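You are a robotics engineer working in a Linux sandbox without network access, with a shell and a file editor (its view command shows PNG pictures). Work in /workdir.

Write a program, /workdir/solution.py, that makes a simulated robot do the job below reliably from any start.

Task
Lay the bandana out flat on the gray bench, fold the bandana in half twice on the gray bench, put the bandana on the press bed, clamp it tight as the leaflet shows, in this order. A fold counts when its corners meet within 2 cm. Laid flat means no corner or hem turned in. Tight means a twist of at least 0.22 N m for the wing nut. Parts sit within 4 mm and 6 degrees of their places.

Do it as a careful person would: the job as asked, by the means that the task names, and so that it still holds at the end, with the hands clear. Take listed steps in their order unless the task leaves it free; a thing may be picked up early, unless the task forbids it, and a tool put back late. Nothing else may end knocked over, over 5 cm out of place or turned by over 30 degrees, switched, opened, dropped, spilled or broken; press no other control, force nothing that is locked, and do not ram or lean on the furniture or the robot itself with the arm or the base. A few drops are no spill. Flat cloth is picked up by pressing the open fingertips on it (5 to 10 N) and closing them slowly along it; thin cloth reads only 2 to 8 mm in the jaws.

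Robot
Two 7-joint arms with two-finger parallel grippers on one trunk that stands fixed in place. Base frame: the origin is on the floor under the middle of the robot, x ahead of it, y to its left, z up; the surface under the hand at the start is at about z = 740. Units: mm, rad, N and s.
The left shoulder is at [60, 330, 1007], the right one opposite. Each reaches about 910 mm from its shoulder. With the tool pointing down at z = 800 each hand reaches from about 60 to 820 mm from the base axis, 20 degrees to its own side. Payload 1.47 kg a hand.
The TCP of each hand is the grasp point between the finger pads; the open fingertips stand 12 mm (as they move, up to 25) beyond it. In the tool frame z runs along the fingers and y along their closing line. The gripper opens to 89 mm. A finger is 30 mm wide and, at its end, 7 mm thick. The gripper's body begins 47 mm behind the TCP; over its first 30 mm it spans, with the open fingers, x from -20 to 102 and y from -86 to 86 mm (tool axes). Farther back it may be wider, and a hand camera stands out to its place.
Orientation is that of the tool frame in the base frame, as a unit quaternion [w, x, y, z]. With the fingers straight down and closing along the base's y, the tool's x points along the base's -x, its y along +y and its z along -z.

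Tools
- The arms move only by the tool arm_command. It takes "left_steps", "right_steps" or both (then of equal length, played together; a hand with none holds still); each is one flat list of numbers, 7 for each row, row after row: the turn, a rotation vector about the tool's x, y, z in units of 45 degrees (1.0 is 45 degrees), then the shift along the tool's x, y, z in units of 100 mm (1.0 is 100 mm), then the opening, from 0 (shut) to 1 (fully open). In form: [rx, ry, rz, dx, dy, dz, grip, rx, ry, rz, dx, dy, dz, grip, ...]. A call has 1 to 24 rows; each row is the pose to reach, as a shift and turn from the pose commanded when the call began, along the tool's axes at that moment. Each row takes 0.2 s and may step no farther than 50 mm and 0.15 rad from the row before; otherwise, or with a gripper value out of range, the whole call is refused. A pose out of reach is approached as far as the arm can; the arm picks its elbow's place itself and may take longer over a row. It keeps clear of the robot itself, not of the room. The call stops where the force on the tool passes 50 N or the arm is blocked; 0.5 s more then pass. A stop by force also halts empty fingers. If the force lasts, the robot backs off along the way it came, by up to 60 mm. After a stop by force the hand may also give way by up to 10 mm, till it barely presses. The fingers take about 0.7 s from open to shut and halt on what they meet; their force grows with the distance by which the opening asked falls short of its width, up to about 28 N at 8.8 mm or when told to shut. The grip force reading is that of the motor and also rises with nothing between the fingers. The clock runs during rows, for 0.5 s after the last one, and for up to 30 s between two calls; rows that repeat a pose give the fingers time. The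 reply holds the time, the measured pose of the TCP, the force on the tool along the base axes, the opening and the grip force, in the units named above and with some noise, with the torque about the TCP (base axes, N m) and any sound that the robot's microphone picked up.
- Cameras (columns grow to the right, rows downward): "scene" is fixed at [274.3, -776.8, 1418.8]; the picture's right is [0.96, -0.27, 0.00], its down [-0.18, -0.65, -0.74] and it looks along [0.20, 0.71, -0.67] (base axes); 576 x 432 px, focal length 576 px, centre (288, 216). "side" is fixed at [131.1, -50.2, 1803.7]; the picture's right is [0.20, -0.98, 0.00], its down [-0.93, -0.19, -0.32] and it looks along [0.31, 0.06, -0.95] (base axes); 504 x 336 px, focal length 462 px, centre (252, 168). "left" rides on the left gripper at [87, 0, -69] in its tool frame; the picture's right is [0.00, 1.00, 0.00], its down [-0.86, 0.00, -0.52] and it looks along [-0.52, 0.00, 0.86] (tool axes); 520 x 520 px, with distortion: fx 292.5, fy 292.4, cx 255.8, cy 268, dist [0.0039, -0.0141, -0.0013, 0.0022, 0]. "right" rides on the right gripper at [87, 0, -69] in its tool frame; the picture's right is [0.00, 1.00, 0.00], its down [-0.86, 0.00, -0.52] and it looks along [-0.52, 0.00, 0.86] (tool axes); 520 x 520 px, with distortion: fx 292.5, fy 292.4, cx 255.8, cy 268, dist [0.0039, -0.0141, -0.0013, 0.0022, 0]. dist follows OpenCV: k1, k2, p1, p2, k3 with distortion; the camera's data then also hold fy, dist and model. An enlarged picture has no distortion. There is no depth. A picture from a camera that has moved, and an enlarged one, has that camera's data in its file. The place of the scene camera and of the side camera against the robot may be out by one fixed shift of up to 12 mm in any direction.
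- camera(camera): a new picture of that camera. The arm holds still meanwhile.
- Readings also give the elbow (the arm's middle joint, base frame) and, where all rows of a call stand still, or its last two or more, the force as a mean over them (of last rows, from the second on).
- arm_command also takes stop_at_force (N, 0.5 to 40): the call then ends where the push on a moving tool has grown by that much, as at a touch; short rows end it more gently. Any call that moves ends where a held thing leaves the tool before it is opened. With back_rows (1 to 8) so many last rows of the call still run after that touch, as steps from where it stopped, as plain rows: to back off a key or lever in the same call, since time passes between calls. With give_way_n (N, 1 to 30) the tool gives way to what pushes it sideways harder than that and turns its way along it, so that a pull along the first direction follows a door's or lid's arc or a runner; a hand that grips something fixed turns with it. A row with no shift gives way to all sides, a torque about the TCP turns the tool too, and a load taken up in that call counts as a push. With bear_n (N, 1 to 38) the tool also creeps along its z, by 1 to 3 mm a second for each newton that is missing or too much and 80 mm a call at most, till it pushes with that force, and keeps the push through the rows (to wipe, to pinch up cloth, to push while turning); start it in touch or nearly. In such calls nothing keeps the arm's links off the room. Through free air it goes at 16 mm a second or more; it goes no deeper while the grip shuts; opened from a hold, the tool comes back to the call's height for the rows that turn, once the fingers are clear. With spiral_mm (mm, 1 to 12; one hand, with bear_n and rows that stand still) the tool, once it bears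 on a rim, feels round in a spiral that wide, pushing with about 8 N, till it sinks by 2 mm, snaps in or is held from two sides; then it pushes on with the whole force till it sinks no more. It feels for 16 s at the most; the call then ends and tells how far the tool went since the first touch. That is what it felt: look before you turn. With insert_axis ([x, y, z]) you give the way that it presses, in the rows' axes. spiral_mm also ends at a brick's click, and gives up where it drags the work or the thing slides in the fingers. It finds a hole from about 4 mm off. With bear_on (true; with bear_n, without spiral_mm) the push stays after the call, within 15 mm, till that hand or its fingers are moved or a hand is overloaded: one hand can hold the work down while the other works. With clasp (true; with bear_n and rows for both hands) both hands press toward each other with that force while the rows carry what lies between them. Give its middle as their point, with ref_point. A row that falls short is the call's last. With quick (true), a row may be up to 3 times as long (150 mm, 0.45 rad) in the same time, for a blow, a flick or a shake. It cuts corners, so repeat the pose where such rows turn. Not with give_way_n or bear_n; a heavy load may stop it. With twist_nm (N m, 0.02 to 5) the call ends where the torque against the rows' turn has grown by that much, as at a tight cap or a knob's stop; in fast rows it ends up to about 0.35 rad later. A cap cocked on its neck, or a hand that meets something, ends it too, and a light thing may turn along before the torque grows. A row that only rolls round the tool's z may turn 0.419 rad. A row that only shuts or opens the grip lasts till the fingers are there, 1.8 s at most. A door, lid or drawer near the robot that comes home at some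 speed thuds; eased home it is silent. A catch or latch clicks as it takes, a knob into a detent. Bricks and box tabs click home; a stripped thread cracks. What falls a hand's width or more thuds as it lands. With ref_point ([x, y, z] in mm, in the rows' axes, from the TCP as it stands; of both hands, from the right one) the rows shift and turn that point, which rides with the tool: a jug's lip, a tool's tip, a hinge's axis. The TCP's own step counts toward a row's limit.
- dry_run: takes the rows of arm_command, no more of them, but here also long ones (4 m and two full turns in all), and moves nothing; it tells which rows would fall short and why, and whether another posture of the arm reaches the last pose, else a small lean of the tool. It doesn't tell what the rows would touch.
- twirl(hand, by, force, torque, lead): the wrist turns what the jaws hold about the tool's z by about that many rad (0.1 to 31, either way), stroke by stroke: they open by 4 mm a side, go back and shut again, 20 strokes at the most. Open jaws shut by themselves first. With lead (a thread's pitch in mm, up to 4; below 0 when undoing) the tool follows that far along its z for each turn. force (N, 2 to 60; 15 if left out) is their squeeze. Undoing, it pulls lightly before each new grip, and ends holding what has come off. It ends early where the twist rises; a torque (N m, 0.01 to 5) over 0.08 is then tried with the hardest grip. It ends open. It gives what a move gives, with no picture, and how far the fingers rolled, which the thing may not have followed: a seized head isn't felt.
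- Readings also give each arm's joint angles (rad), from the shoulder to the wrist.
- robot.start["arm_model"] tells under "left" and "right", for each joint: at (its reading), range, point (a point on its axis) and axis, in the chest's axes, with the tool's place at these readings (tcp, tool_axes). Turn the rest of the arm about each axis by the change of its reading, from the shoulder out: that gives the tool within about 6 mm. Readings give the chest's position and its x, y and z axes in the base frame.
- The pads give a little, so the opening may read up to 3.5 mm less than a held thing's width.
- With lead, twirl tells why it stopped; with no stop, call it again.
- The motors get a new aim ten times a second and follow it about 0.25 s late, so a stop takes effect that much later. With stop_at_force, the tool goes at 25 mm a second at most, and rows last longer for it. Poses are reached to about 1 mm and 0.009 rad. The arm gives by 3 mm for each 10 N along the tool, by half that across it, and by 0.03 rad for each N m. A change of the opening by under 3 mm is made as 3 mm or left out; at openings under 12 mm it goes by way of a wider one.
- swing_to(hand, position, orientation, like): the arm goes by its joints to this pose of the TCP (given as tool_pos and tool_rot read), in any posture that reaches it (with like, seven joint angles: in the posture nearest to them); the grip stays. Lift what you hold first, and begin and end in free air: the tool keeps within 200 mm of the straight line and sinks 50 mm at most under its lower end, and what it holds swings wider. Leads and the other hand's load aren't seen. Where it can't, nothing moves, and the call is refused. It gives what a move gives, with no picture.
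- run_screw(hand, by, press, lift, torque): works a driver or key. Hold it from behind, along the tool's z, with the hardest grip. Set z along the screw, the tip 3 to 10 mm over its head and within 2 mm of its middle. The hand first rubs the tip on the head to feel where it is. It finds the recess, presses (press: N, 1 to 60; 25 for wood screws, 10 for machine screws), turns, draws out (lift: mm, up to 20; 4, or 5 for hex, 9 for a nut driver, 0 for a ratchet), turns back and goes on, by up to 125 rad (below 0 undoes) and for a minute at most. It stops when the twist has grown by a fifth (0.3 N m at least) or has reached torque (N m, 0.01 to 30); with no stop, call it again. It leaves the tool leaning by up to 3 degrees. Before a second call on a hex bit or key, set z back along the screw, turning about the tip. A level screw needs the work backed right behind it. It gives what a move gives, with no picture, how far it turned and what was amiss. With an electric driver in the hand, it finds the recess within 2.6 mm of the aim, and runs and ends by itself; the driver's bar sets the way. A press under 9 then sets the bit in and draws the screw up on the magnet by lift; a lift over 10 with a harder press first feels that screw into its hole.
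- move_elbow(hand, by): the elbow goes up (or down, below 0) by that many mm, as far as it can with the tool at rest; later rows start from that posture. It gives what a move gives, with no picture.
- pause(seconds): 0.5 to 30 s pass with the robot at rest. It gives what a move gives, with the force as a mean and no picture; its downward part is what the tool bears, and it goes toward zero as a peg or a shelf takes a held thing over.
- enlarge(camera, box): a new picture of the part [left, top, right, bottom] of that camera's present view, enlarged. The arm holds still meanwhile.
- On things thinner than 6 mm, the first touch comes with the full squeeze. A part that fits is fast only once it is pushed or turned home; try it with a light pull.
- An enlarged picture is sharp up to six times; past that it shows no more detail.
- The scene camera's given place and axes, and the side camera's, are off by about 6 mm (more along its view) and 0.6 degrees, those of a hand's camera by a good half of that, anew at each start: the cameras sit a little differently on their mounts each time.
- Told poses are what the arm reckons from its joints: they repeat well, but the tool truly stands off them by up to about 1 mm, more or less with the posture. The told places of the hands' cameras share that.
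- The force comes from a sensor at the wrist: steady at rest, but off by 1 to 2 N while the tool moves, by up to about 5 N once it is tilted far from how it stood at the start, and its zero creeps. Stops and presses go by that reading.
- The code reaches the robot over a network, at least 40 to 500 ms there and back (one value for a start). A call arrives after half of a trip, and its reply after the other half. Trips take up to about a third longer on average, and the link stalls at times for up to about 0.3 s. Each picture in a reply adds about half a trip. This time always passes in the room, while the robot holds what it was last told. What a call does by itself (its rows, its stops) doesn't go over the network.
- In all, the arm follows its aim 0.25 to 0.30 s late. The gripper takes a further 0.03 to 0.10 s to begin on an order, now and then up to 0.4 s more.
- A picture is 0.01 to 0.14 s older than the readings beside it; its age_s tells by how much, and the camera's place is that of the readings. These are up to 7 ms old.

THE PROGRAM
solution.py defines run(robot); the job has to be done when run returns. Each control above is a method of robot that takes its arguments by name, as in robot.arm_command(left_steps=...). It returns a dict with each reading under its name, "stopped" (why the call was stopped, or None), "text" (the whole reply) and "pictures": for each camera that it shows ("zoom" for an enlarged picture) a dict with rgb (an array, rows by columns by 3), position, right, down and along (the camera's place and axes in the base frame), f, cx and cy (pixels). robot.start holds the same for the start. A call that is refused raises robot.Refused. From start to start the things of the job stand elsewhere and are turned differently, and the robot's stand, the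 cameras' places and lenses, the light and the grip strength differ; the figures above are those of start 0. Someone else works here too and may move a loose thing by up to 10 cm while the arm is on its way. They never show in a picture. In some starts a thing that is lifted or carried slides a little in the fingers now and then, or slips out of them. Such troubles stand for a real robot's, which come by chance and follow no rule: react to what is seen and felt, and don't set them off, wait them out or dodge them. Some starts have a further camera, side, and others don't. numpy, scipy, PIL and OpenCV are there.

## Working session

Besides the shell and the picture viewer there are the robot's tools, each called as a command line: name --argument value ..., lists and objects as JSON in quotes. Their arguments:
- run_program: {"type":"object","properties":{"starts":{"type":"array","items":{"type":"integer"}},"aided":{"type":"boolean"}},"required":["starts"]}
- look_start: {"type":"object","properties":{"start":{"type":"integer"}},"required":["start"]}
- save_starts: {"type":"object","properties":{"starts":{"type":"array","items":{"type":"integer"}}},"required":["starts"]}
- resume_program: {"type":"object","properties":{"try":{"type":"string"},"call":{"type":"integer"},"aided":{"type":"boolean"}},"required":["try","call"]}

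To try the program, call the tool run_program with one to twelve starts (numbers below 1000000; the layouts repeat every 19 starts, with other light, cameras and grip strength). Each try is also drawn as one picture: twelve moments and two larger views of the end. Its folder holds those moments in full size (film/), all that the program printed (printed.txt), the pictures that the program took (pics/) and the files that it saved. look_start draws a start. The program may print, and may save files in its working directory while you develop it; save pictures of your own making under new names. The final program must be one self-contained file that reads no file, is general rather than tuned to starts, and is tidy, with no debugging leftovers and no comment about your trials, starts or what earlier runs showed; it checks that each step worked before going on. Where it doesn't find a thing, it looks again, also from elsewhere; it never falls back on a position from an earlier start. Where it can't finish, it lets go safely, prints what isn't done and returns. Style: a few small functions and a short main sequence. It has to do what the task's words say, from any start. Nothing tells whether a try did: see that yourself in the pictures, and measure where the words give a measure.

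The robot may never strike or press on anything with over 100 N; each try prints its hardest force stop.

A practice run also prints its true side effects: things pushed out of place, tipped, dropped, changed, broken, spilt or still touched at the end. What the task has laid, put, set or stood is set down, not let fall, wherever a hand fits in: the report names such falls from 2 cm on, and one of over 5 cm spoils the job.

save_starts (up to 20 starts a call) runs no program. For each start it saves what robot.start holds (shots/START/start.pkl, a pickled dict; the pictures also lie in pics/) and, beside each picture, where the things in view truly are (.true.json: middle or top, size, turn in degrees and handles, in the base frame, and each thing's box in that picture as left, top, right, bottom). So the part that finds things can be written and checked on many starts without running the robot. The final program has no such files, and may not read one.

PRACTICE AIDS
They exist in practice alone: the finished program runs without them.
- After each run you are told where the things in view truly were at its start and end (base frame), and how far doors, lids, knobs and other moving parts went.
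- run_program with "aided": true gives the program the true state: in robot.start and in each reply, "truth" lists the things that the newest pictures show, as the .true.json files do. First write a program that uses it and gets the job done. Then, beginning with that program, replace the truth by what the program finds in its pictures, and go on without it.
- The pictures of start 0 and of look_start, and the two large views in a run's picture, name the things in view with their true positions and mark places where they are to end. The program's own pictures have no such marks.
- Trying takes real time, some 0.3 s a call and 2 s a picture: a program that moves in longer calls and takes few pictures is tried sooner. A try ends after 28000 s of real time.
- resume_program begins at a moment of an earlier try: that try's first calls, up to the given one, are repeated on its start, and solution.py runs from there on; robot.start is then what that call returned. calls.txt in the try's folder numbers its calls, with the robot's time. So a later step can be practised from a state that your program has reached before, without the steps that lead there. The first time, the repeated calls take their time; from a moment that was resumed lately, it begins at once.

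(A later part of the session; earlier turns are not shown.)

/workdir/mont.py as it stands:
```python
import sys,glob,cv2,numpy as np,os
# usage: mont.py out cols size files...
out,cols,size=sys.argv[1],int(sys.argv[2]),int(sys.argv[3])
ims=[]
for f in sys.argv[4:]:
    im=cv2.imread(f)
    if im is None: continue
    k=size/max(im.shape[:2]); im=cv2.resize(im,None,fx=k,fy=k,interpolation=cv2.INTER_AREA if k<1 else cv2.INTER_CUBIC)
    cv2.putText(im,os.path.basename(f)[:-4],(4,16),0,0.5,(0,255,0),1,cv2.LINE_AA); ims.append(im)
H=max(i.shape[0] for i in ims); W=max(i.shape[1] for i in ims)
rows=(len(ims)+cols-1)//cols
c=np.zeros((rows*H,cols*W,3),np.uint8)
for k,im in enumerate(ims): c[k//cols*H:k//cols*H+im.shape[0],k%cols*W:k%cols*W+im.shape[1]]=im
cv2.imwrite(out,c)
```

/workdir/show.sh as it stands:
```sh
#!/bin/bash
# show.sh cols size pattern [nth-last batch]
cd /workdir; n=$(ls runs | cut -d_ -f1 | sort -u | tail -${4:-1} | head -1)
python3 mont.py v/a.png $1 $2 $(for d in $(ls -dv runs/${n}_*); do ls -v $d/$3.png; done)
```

```bash
cd /workdir && grep -E "^(span|box|hems|ACT|gaps|Trace|REFU|Trouble|press|[A-Za-z.]*Error|[a-z_.]*Trouble)" runs/008*/log.txt | cut -c6-220; ./show.sh 6 330 'c???'
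```

```text
008_start0/log.txt:press [ 430.5 -330.5] 0.0
008_start0/log.txt:box 188 142 area 0.199
008_start0/log.txt:hems []
008_start0/log.txt:ACT drag
008_start0/log.txt:box 439 140 area 0.424
008_start0/log.txt:hems []
008_start0/log.txt:ACT diagonal
008_start0/log.txt:gaps [208, 208, 208, 208] {'left': 0, 'right': -360}
008_start0/log.txt:span 435.0948132031484
008_start0/log.txt:Traceback (most recent call last):
008_start1/log.txt:press [ 440. -233.] 0.0
008_start1/log.txt:box 190 136 area 0.206
008_start1/log.txt:hems []
008_start1/log.txt:ACT drag
008_start1/log.txt:box 283 117 area 0.228
008_start1/log.txt:hems [(np.float64(-1.33), array([370.4, 193. ]), array([449.2, -55.2])), (np.float64(-1.76), array([406.2, 229.6]), array([449.2, -55.2])), (np.float64(-2.14), array([484.1,   0.6]), array([406.2,
008_start1/log.txt:ACT diagonal
008_start1/log.txt:gaps [128, 128, 128, 128] {'left': 180, 'right': -360}
008_start1/log.txt:span 285.01383941398245
008_start1/log.txt:box 210 136 area 0.233
008_start1/log.txt:hems []
008_start1/log.txt:ACT drag
008_start1/log.txt:box 234 166 area 0.251
008_start1/log.txt:hems [(np.float64(-2.77), array([359.4, 183. ]), array([444.4, -42.3])), (np.float64(-2.87), array([444.4, -42.3]), array([443.2, 188. ])), (np.float64(-2.96), array([505.7, -13.3]), array([359.4,
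008_start1/log.txt:ACT diagonal
008_start1/log.txt:gaps [17, 15, 14, 13] {'left': 0, 'right': -360}
008_start1/log.txt:span 336.07245015768297
008_start1/log.txt:box 194 60 area 0.068
008_start1/log.txt:hems []
008_start1/log.txt:ACT drag
008_start1/log.txt:box 91 49 area 0.024
008_start2/log.txt:press [ 482.5 -192. ] 0.0
008_start2/log.txt:box 191 136 area 0.194
008_start2/log.txt:hems []
008_start2/log.txt:ACT drag
008_start2/log.txt:box 203 131 area 0.200
008_start2/log.txt:hems [(np.float64(-3.33), array([605. ,  98.5]), array([380.2, 159.9])), (np.float64(-3.39), array([380.2, 159.9]), array([605. ,  98.5]))]
008_start2/log.txt:ACT diagonal
008_start2/log.txt:gaps [14, 57, 61, 3] {'left': 180, 'right': -180}
008_start2/log.txt:span 288.87069392814294
008_start2/log.txt:Traceback (most recent call last):
008_start2/log.txt:IndexError: list index out of range
008_start3/log.txt:press [ 483.  -284.5] 0.0
008_start3/log.txt:box 175 134 area 0.183
008_start3/log.txt:hems []
008_start3/log.txt:ACT drag
008_start3/log.txt:box 310 169 area 0.405
008_start3/log.txt:hems [(np.float64(-0.72), array([ 629.4, -117.9]), array([475.2, 151.5])), (np.float64(-1.79), array([369.4,  65.3]), array([ 629.4, -117.9])), (np.float64(-4.68), array([475.2, 151.5]), array([ 5
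008_start3/log.txt:ACT diagonal
008_start3/log.txt:gaps [150, 162, 136, 90] {'left': 0, 'right': -360}
008_start3/log.txt:span 271.5310774219966
008_start3/log.txt:box 312 307 area 0.828
008_start3/log.txt:hems [(np.float64(-0.18), array([341.6, 105.5]), array([ 450.1, -157.6])), (np.float64(-0.28), array([629.1, 197.2]), array([341.6, 105.5])), (np.float64(-0.48), array([341.6, 105.5]), array([ 471
008_start3/log.txt:ACT drag
008_start3/log.txt:box 439 162 area 0.458
008_start3/log.txt:hems [(np.float64(-1.0), array([507.6,  85.5]), array([267.2,  99.5])), (np.float64(-1.13), array([ 639.7, -132.1]), array([507.6,  85.5])), (np.float64(-1.54), array([522.9,  62.9]), array([267.2
008_start3/log.txt:ACT diagonal
008_start3/log.txt:gaps [216, 213, 210, 210] {'left': 0, 'right': -360}
008_start3/log.txt:span 427.8310069559579
008_start3/log.txt:box 468 208 area 0.538
008_start3/log.txt:hems [(np.float64(-0.21), array([334.5, 166.3]), array([ 292.8, -125. ])), (np.float64(-0.6), array([355.3, 184. ]), array([ 292.8, -125. ])), (np.float64(-0.81), array([634.7, 193.2]), array([334
008_start3/log.txt:ACT drag
008_start3/log.txt:box 457 154 area 0.405
008_start4/log.txt:press [ 432.5 -232. ] 0.0
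008_start4/log.txt:box 208 143 area 0.204
008_start4/log.txt:hems []
008_start4/log.txt:ACT drag
008_start4/log.txt:box 409 114 area 0.362
008_start4/log.txt:hems []
008_start4/log.txt:ACT diagonal
008_start4/log.txt:gaps [179, 179, 178, 178] {'left': 0, 'right': -360}
008_start4/log.txt:span 424.7707676732066
008_start4/log.txt:Traceback (most recent call last):
008_start5/log.txt:press [ 433. -184.] 0.0
008_start5/log.txt:box 216 140 area 0.202
008_start5/log.txt:hems [(np.float64(-2.36), array([401.9, 208.6]), array([599. ,  76.2])), (np.float64(-3.88), array([599. ,  76.2]), array([401.9, 208.6]))]
008_start5/log.txt:ACT drag
008_start5/log.txt:box 302 158 area 0.345
008_start5/log.txt:hems [(np.float64(-1.97), array([337.4,  88.6]), array([605.7, -32.2])), (np.float64(-2.02), array([605.7, -32.2]), array([380.1, 168.7])), (np.float64(-3.29), array([353.8, 127.3]), array([605.7,
008_start5/log.txt:ACT diagonal
008_start5/log.txt:gaps [143, 143, 143, 143] {'left': 180, 'right': -360}
008_start5/log.txt:span 305.46769844458674
008_start5/log.txt:box 343 240 area 0.460
008_start5/log.txt:hems [(np.float64(-0.81), array([600. , 222.2]), array([336.4, 239.5])), (np.float64(-0.91), array([336.4, 239.5]), array([428.2,   2.9])), (np.float64(-0.91), array([462.5, -71.9]), array([600. ,
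008_start5/log.txt:ACT drag
008_start5/log.txt:box 356 145 area 0.363
008_start5/log.txt:hems [(np.float64(-1.67), array([372. , 242.8]), array([428.9,  17.3])), (np.float64(-2.01), array([372. , 242.8]), array([523.9, -34.3])), (np.float64(-4.17), array([523.9, -34.3]), array([372. ,
008_start5/log.txt:ACT diagonal
008_start5/log.txt:gaps [197, 197, 197, 197] {'left': 180, 'right': -360}
008_start5/log.txt:span 360.6379694358617
008_start5/log.txt:box 358 273 area 0.630
008_start5/log.txt:hems [(np.float64(0.27), array([335.9, 220.2]), array([270.8, -60. ])), (np.float64(-0.5), array([612.2, 226.7]), array([335.9, 220.2])), (np.float64(-4.1), array([335.9, 220.2]), array([384.8, -7
008_start5/log.txt:ACT drag
008_start5/log.txt:box 357 273 area 0.630
```

View /workdir/v/a.png

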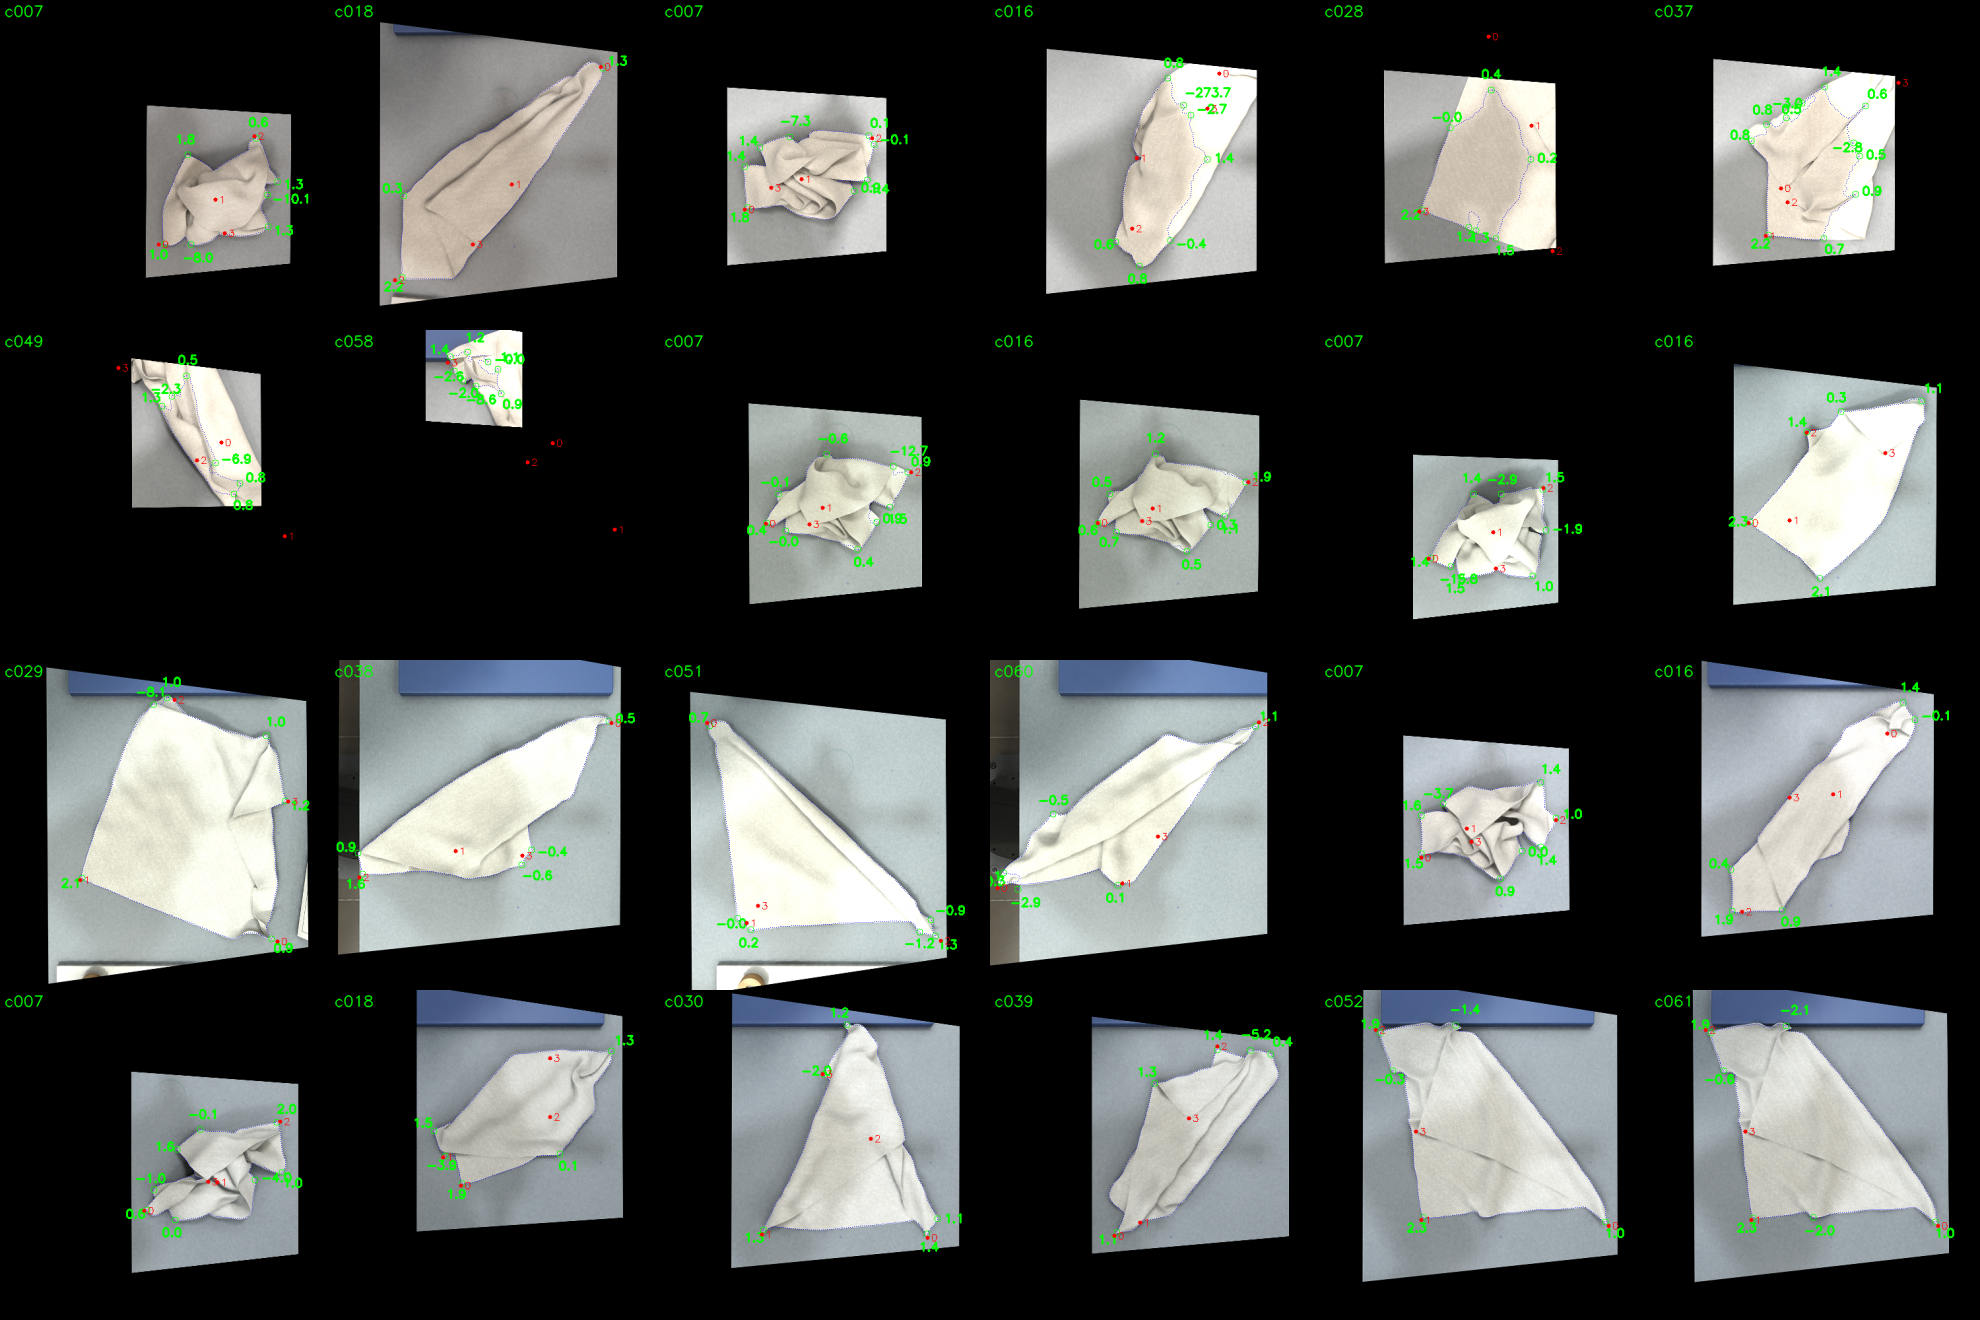

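```bash
cd /workdir && for s in 0 4; do tail -22 runs/008_start$s/log.txt | cut -c1-330; done; echo; head -24 runs/008_start2/log.txt | cut -c1-250; echo; tail -12 runs/008_start5/log.txt | cut -c1-300
```

```text
Traceback (most recent call last):
  File "solution.py", line 565, in run
    try: job(Spy(robot))
         ~~~^^^^^^^^^^^^
  File "solution.py", line 572, in job
    lay_flat(yard)
    ~~~~~~~~^^^^^^
  File "solution.py", line 515, in lay_flat
    spread(yard, grips)
    ~~~~~~^^^^^^^^^^^^^
  File "solution.py", line 462, in spread
    arms.travel(*(side_by_side(yard.middle + ahead * way(-skew), span, 90 - skew, BENCH + z, turns) for ahead, z in (
    ~~~~~~~~~~~^^^^^^^^^^^^^^^^^^^^^^^^^^^^^^^^^^^^^^^^^^^^^^^^^^^^^^^^^^^^^^^^^^^^^^^^^^^^^^^^^^^^^^^^^^^^^^^^^^^^^^
  File "solution.py", line 181, in travel
    return self.play([{h: self.chain[h].leaning(p) for h, p in row.items()} for row in rows], **options)
           ~~~~~~~~~^^^^^^^^^^^^^^^^^^^^^^^^^^^^^^^^^^^^^^^^^^^^^^^^^^^^^^^^^^^^^^^^^^^^^^^^^^^^^^^^^^^^
  File "solution.py", line 170, in play
    raise Trouble('a hand fell short of its goal')
<run_path>.Trouble: a hand fell short of its goal

Traceback (most recent call last):
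  File "solution.py", line 565, in run
    try: job(Spy(robot))
         ~~~^^^^^^^^^^^^
  File "solution.py", line 572, in job
    lay_flat(yard)
    ~~~~~~~~^^^^^^
  File "solution.py", line 515, in lay_flat
    spread(yard, grips)
    ~~~~~~^^^^^^^^^^^^^
  File "solution.py", line 462, in spread
    arms.travel(*(side_by_side(yard.middle + ahead * way(-skew), span, 90 - skew, BENCH + z, turns) for ahead, z in (
    ~~~~~~~~~~~^^^^^^^^^^^^^^^^^^^^^^^^^^^^^^^^^^^^^^^^^^^^^^^^^^^^^^^^^^^^^^^^^^^^^^^^^^^^^^^^^^^^^^^^^^^^^^^^^^^^^^
  File "solution.py", line 181, in travel
    return self.play([{h: self.chain[h].leaning(p) for h, p in row.items()} for row in rows], **options)
           ~~~~~~~~~^^^^^^^^^^^^^^^^^^^^^^^^^^^^^^^^^^^^^^^^^^^^^^^^^^^^^^^^^^^^^^^^^^^^^^^^^^^^^^^^^^^^
  File "solution.py", line 170, in play
    raise Trouble('a hand fell short of its goal')
<run_path>.Trouble: a hand fell short of its goal


1 swing 3.8 4s  l[420.0, 300.0, 1074.9] F[0.4, -0.1, 0.2] T0.0 w88.8 q[-0.   0.1] 
2 swing 7.4 8s  r[419.7, -300.0, 1074.7] F[-0.2, 0.2, 0.1] T0.0 w88.8 q[0.  0.1] 
3 arm_c 8.6 10s  r[411.4, -234.7, 1143.3] F[-0.3, 0.0, 0.0] T0.0 w88.8 q[0.1 0.2] 
4 pic r [[379, 160, 747], [464, 137, 741], [597, 83, 741], [445, 159, 781]] 0.17 812.0
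press [ 482.5 -192. ] 0.0
5 arm_c 12.7 17s  l[397.9, 118.2, 1173.0] F[0.4, -0.4, -0.3] T0.02 w88.8 q[0.3 0.5] r[427.9, -192.0, 985.2] F[-0.3, 0.2, -0.3] T0.01 w88.8 q[0.5 1.8] 
6 pic l [[379, 160, 747], [464, 137, 741], [597, 83, 741], [445, 159, 781]] 0.17 812.0
7 pic l [[379, 160, 747], [464, 137, 741], [597, 83, 741], [445, 159, 781]] 0.17 812.0
box 191 136 area 0.194
hems []
ACT drag
8 arm_c 16.1 27s  l[579.4, 98.3, 767.6] F[0.1, 0.1, 0.4] T0.0 w34.0 q[ 0.2 -0.2] 
9 arm_c 18.5 42s {'bear_n': 6} l[580.0, 97.2, 766.8] F[-0.3, -0.6, 5.0] T0.01 w0.0 q[ 0.2 -0.2] 
10 arm_c 22.3 51s  l[343.3, 243.6, 1187.0] F[0.1, -0.1, -0.1] T0.0 w0.0 q[ 0.1 -0.6] 
11 arm_c 23.9 54s {'quick': True} l[342.6, 242.4, 1191.0] F[0.5, -0.2, -0.1] T-0.01 w0.0 q[ 0.1 -0.6] 
12 arm_c 29.2 62s  l[596.9, -20.6, 771.1] F[0.3, -0.2, -0.2] T0.0 w0.0 q[ 0.2 -0.1] 
13 arm_c 32.4 66s  l[595.7, -21.1, 894.8] F[0.3, 0.1, 0.0] T0.0 w30.0 q[ 0.3 -0.1] 
14 arm_c 35.0 70s  l[396.7, 118.8, 1171.9] F[0.4, -0.2, -0.5] T0.0 w88.8 q[0.3 0.5] r[427.5, -191.8, 985.2] F[0.3, -0.2, 0.2] T0.0 w88.8 q[0.5 1.8] 
15 pic l [[381, 160, 746], [464, 138, 741], [608, 98, 741], [449, 154, 781]] 0.18 802.0
16 pic l [[381, 160, 746], [464, 138, 741], [608, 98, 741], [449, 154, 781]] 0.18 802.0
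box 203 131 area 0.200
hems [(np.float64(-3.33), array([605. ,  98.5]), array([380.2, 159.9])), (np.float64(-3.39), array([380.2, 159.9]), array([605. ,  98.5]))]
ACT diagonal
17 arm_c 41.6 81s  l[522.5, 109.4, 974.9] F[0.2, -0.2, 0.0] T0.0 w33.6 q[0.2 0.3] r[406.8, 34.9, 912.0] F[-0.2, -0.2, -0.2] T0.0 w34.0 q[ 0.6 -0.2] 

hems [(np.float64(0.27), array([335.9, 220.2]), array([270.8, -60. ])), (np.float64(-0.5), array([612.2, 226.7]), array([335.9, 220.2])), (np.float64(-4.1), array([335.9, 220.2]), array([384.8, -70.9]))]
ACT drag
53 arm_c 142.7 551s  l[287.4, -53.2, 781.7] F[-0.3, 0.3, 2.4] T-0.01 w33.5 q[0.6 1.8] stops so far: 3, the hardest at 50 N | stopped in row 13 (left hand): the force on the tool passed its limit at 50 N (the readings are from after the stop); the commanded pose is now the measured one
54 arm_c 145.3 556s {'bear_n': 6} l[288.0, -52.8, 777.3] F[0.2, 0.1, 0.1] T-0.01 w0.0 q[0.6 1.8] stops so far: 3, the hardest at 50 N
55 arm_c 149.1 561s  l[303.2, 250.8, 1190.0] F[0.2, -0.2, -0.3] T-0.01 w0.0 q[-0.1 -0.4] stops so far: 3, the hardest at 50 N
56 arm_c 150.8 563s {'quick': True} l[304.9, 251.7, 1189.8] F[0.5, -0.7, 0.2] T-0.01 w0.0 q[-0.1 -0.4] stops so far: 3, the hardest at 50 N
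57 arm_c 156.4 569s  l[560.9, -14.6, 774.0] F[0.2, -0.1, -0.4] T-0.01 w0.0 q[ 0.  -0.2] stops so far: 3, the hardest at 50 N
58 arm_c 159.7 573s  l[560.5, -14.1, 894.3] F[0.0, 0.1, -0.2] T-0.01 w30.0 q[ 0.1 -0.2] stops so far: 3, the hardest at 50 N
59 arm_c 163.3 577s  l[362.6, 126.0, 1173.8] F[0.3, -0.1, 0.0] T-0.01 w88.8 q[0.1 0.6] r[390.2, -183.9, 984.4] F[0.1, -0.1, 0.1] T0.01 w88.8 q[0.8 1.6] stops so far: 3, the hardest at 50 N
60 pic l [[609, 229, 761], [333, 224, 741], [266, -62, 745], [328, 91, 757]] 0.55 771.0
61 pic l [[609, 229, 761], [333, 224, 741], [266, -62, 745], [328, 91, 757]] 0.55 771.0
box 357 273 area 0.630
```

```bash
cd /workdir && python3 mont.py v/a.png 4 480 runs/008_start1/p006.png runs/008_start1/p015.png runs/008_start1/p027.png runs/008_start1/p028.png runs/008_start3/p028.png runs/008_start3/p029.png runs/008_start3/p021.png runs/008_start3/p023.png; ls runs/008_start3; cat fake.py | head -50
```

```text
c007.pkl
c007.png
c016.pkl
c016.png
c029.pkl
c029.png
c038.pkl
c038.png
c051.pkl
c051.png
c060.pkl
c060.png
calls.txt
film
film.png
log.txt
p004.pkl
p004.png
p006.pkl
p006.png
p007.pkl
p007.png
p015.pkl
p015.png
p016.pkl
p016.png
p022.pkl
p022.png
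p024.pkl
p024.png
p028.pkl
p028.png
p029.pkl
p029.png
p037.pkl
p037.png
p038.pkl
p038.png
p043.pkl
p043.png
p045.pkl
p045.png
p050.pkl
p050.png
p051.pkl
p051.png
p059.pkl
p059.png
p060.pkl
p060.png
pics
printed.txt
solution.py
# kinematic stand-in for the robot, to check motion code offline
import pickle, numpy as np
from scipy.spatial.transform import Rotation as Rot
class Fake:
    class Refused(Exception): pass
    def __init__(s, i=0):
        s.start = pickle.load(open(f'/workdir/shots/{i}/start.pkl','rb')); s.r = {k:v for k,v in s.start.items() if k!='pictures'}; s.r['pictures']={}; s.trace=[]
    def arm_command(s, **kw):
        for h in ('left','right'):
            if h+'_steps' not in kw: continue
            rows=np.array(kw[h+'_steps']).reshape(-1,7); assert 1<=len(rows)<=24
            k=3 if kw.get('quick') else 1
            d=np.diff(np.vstack([np.zeros(7),rows]),axis=0)
            Rs=Rot.from_rotvec(np.vstack([np.zeros(3),rows[:,:3]*np.pi/4])); da=(Rs[:-1].inv()*Rs[1:]).as_rotvec()
            bad=(np.linalg.norm(da,axis=1)>0.15*k)&~((np.linalg.norm(da[:,:2],axis=1)<1e-3)&(abs(da[:,2])<0.419))
            if np.linalg.norm(d[:,3:6],axis=1).max()>0.5*k or bad.any(): raise s.Refused(f'step {np.linalg.norm(d[:,3:6],axis=1).max()} {np.linalg.norm(da,axis=1).max()}')
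            w,x,y,z=s.r[h+'_tool_rot']; R=Rot.from_quat([x,y,z,w])
            s.r[h+'_tool_pos']=list(np.array(s.r[h+'_tool_pos'])+R.apply(rows[-1,3:6]*100)); q=(R*Rs[-1]).as_quat(); s.r[h+'_tool_rot']=[q[3],*q[:3]]; s.r[h+'_width']=rows[-1,6]*89
        s.r['clock']+=len(rows)*.2+.7
        return dict(s.r)
    def swing_to(s, hand, position, orientation, like=None):
        s.r[hand+'_tool_pos']=position; s.r[hand+'_tool_rot']=orientation; return dict(s.r)
    def enlarge(s, camera, box): return {'pictures':{'zoom':s.start['pictures'][camera]},'text':''}[ WARN:0@0.060] global loadsave.cpp:275 findDecoder imread_('runs/008_start3/p021.png'): can't open/read file: check file path/integrity
[ WARN:0@0.060] global loadsave.cpp:275 findDecoder imread_('runs/008_start3/p023.png'): can't open/read file: check file path/integrity
```

View /workdir/v/a.png

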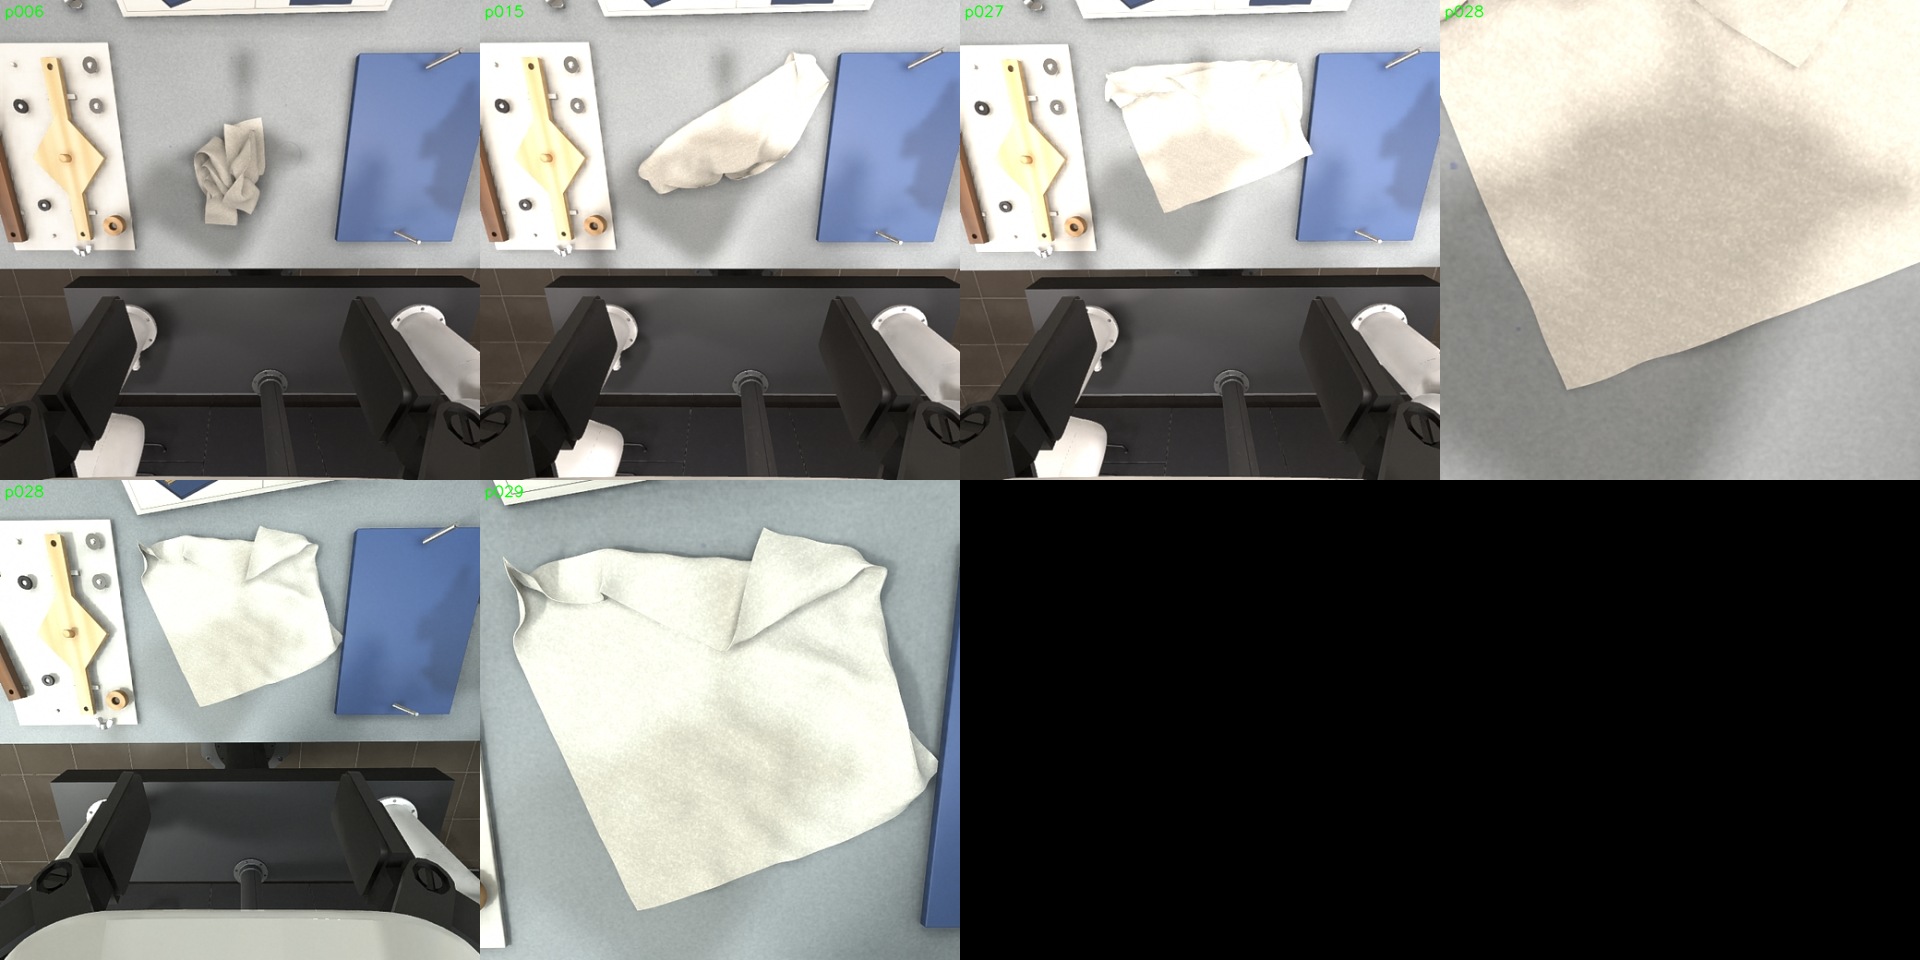

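```bash
cd /workdir && grep -h -B1 "bear_n" runs/008_start[0135]/log.txt | grep -v "^--" | sed 's/ q\[[^]]*\]//g; s/ T[-0-9.]*//g' | cut -c1-200 | head -60; grep -h "stop_at_force" runs/008*/log.txt | sed 's/ q\[[^]]*\]//g; s/ T[-0-9.]*//g' | cut -c1-260
```

```text
9 arm_c 21.8 42s  l[440.2, 82.2, 767.4] F[0.2, 0.1, 0.6] w33.5 
10 arm_c 24.5 57s {'bear_n': 6} l[441.4, 82.0, 766.8] F[-0.1, -0.7, 5.0] w2.0 
19 arm_c 51.0 172s  l[303.9, 135.0, 766.6] F[0.1, 0.0, 0.4] w34.0 r[574.2, -158.9, 766.4] F[0.0, -0.2, 0.2] w33.5 
20 arm_c 58.3 205s {'bear_n': 6} l[305.0, 133.9, 766.3] F[-1.2, -0.5, 7.2] w2.0 r[575.5, -157.6, 765.7] F[-0.4, 0.9, 6.2] w2.4 
8 arm_c 16.5 29s  l[325.2, 127.4, 768.2] F[0.1, 0.1, 2.1] w33.9 
9 arm_c 23.6 69s {'bear_n': 6} l[325.4, 127.2, 767.5] F[0.5, 0.4, 4.8] w2.0 
17 arm_c 44.4 154s  l[411.6, 209.5, 767.9] F[0.4, 0.1, 0.1] w33.5 r[442.8, -36.5, 766.8] F[0.0, 0.5, 0.6] w33.9 
18 arm_c 48.3 177s {'bear_n': 6} l[413.3, 208.9, 767.6] F[0.4, -0.4, 5.8] w3.1 r[444.4, -36.2, 766.5] F[0.4, -0.1, 5.1] w1.6 
29 arm_c 73.3 274s  l[350.7, 136.1, 767.1] F[0.6, 0.2, 0.2] w33.5 
30 arm_c 75.8 283s {'bear_n': 6} l[351.9, 136.1, 766.1] F[0.0, 0.8, 6.5] w1.2 
38 arm_c 95.5 353s  l[373.6, 170.3, 767.5] F[0.1, -0.1, -0.1] w33.5 r[491.8, 2.3, 768.6] F[0.7, 0.3, 0.0] w33.5 
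39 arm_c 102.8 393s {'bear_n': 6} l[375.2, 169.1, 766.0] F[0.8, 0.8, 6.0] w1.6 r[492.9, 3.4, 766.6] F[-0.1, -0.5, 6.2] w5.9 
50 arm_c 132.3 545s  l[523.7, 59.1, 766.7] F[0.7, -0.2, 4.9] w34.3 
51 arm_c 139.8 584s {'bear_n': 6} l[523.7, 58.6, 767.2] F[0.3, 0.0, 5.1] w4.7 
8 arm_c 17.5 30s  l[542.1, 31.5, 767.2] F[0.7, -1.2, 5.7] w34.0 
9 arm_c 20.1 49s {'bear_n': 6} l[541.4, 30.7, 767.1] F[0.2, -1.2, 5.7] w1.5 
18 arm_c 46.8 146s  l[388.8, 63.8, 766.9] F[0.3, -0.1, -0.1] w33.7 r[616.4, -102.8, 767.5] F[-0.1, 0.2, 1.0] w33.7 
19 arm_c 50.1 167s {'bear_n': 6} l[390.3, 63.1, 766.3] F[0.1, 1.1, 6.6] w2.0 r[617.3, -102.1, 769.7] F[-0.5, -0.1, 9.3] w8.3 
30 arm_c 75.2 269s  l[616.1, 180.1, 766.7] F[0.2, -0.2, 3.5] w34.0 
31 arm_c 82.5 292s {'bear_n': 6} l[616.2, 179.3, 766.8] F[0.6, -0.1, 5.0] w2.0 
39 arm_c 106.2 382s  l[281.1, 83.7, 767.0] F[-0.3, 0.3, 1.1] w34.0 r[620.5, -129.4, 768.7] F[0.0, -0.1, 0.0] w33.7 
40 arm_c 110.0 404s {'bear_n': 6} l[281.4, 82.7, 766.4] F[0.0, -0.1, 4.9] w2.0 r[621.9, -128.8, 766.8] F[0.7, 0.7, 4.8] w2.4 
52 arm_c 141.1 538s  l[620.7, 179.5, 767.5] F[0.2, 0.0, -0.1] w33.7 
53 arm_c 144.4 549s {'bear_n': 6} l[621.2, 179.8, 765.7] F[0.4, 0.6, 4.6] w2.4 
9 arm_c 22.8 41s  l[587.5, 92.8, 767.0] F[0.5, -0.1, 0.5] w33.5 
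10 arm_c 24.9 55s {'bear_n': 6} l[588.9, 92.2, 766.7] F[0.3, -0.6, 4.8] w1.6 
19 arm_c 51.2 159s  l[391.0, 151.0, 766.8] F[0.2, 0.2, -0.1] w34.3 r[591.8, -20.1, 767.0] F[0.0, 0.1, 0.4] w33.5 
20 arm_c 58.1 197s {'bear_n': 6} l[392.2, 150.7, 765.9] F[-1.0, -0.7, 5.3] w1.9 r[592.8, -18.6, 767.5] F[0.3, 1.0, 5.0] w2.4 
31 arm_c 83.7 303s  l[480.8, -63.6, 777.7] F[3.8, -3.5, 13.1] w36.5 stops so far: 1, the hardest at 50 N
32 arm_c 86.1 311s {'bear_n': 6} l[477.8, -60.2, 781.8] F[2.9, -2.3, 6.7] w8.1 stops so far: 1, the hardest at 50 N
41 arm_c 111.5 398s  l[388.1, 230.6, 767.3] F[0.5, -0.1, -0.3] w34.3 r[592.1, -11.3, 767.2] F[0.1, 0.0, 0.6] w33.5 stops so far: 1, the hardest at 50 N
42 arm_c 118.7 443s {'bear_n': 6} l[389.7, 229.7, 766.2] F[-0.1, 0.0, 6.9] w1.9 r[593.8, -11.5, 766.5] F[-0.1, -0.5, 5.7] w2.7 stops so far: 1, the hardest at 50 N
53 arm_c 142.7 551s  l[287.4, -53.2, 781.7] F[-0.3, 0.3, 2.4] w33.5 stops so far: 3, the hardest at 50 N | stopped in row 13 (left hand): the force on the tool passed its limit at 50 N (the readings a
54 arm_c 145.3 556s {'bear_n': 6} l[288.0, -52.8, 777.3] F[0.2, 0.1, 0.1] w0.0 stops so far: 3, the hardest at 50 N
22 arm_c 63.9 237s {'stop_at_force': 1.5} l[359.3, 199.7, 1109.7] F[0.1, -1.0, -0.1] w2.0 r[360.1, -239.5, 1110.4] F[0.1, 1.3, 0.0] w2.4 
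20 arm_c 54.1 209s {'stop_at_force': 1.5} l[361.0, 221.9, 1106.8] F[0.3, -0.9, -0.5] w3.1 r[358.8, -67.0, 1108.2] F[0.4, 0.7, -0.4] w1.6 stopped in row 1 (right hand): the force on the tool changed by as much as was asked; the commanded pose now lies on the ro
41 arm_c 109.6 438s {'stop_at_force': 1.5} l[359.6, 248.1, 1109.0] F[0.2, -1.2, -0.5] w0.8 r[360.7, -91.9, 1109.0] F[0.1, 1.3, -0.2] w2.0 stopped in row 3 (right hand): the force on the tool changed by as much as was asked; the commanded pose now lies on the r
21 arm_c 59.6 167s {'stop_at_force': 1.5} l[398.4, 264.5, 1108.4] F[0.5, -0.1, -0.2] w1.5 r[398.0, -28.3, 1108.3] F[0.1, 0.3, -0.3] w1.5 stopped in row 2 (right hand): the force on the tool changed by as much as was asked; the commanded pose now lies on the ro
21 arm_c 55.5 200s {'stop_at_force': 1.5} l[398.5, 163.8, 1106.2] F[0.1, -2.4, 0.3] w2.0 r[397.6, -111.8, 1106.0] F[0.2, 2.7, 0.3] w3.2 stopped in row 1 (left hand): the force on the tool changed by as much as was asked; the commanded pose now lies on the row'
42 arm_c 116.9 447s {'stop_at_force': 1.5} l[398.2, 241.1, 1109.8] F[0.4, -0.5, 0.1] w2.0 r[397.2, -190.8, 1109.1] F[0.2, 0.6, 0.0] w2.4 stopped in row 1 (left hand): the force on the tool changed by as much as was asked; the commanded pose now lies on the row
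20 arm_c 50.4 196s {'stop_at_force': 1.5} l[359.6, 292.2, 1109.0] F[-0.4, -2.0, -0.1] w2.1 r[359.4, -136.5, 1109.2] F[0.0, 1.7, 0.1] w2.1 stopped in row 2 (right hand): the force on the tool changed by as much as was asked; the commanded pose now lies on the r
22 arm_c 64.0 236s {'stop_at_force': 1.5} l[359.5, 280.4, 1108.7] F[0.1, -0.8, -0.2] w1.9 r[360.9, -29.1, 1108.4] F[-0.1, 1.1, 0.1] w2.4 stopped in row 2 (left hand): the force on the tool changed by as much as was asked; the commanded pose now lies on the row
44 arm_c 124.6 480s {'stop_at_force': 1.5} l[360.4, 308.6, 1107.9] F[-0.3, -1.0, 0.0] w1.9 r[358.8, -56.0, 1108.0] F[0.4, 1.0, 0.0] w2.4 stops so far: 1, the hardest at 50 N | stopped in row 2 (right hand): the force on the tool changed by as much as was asked
```

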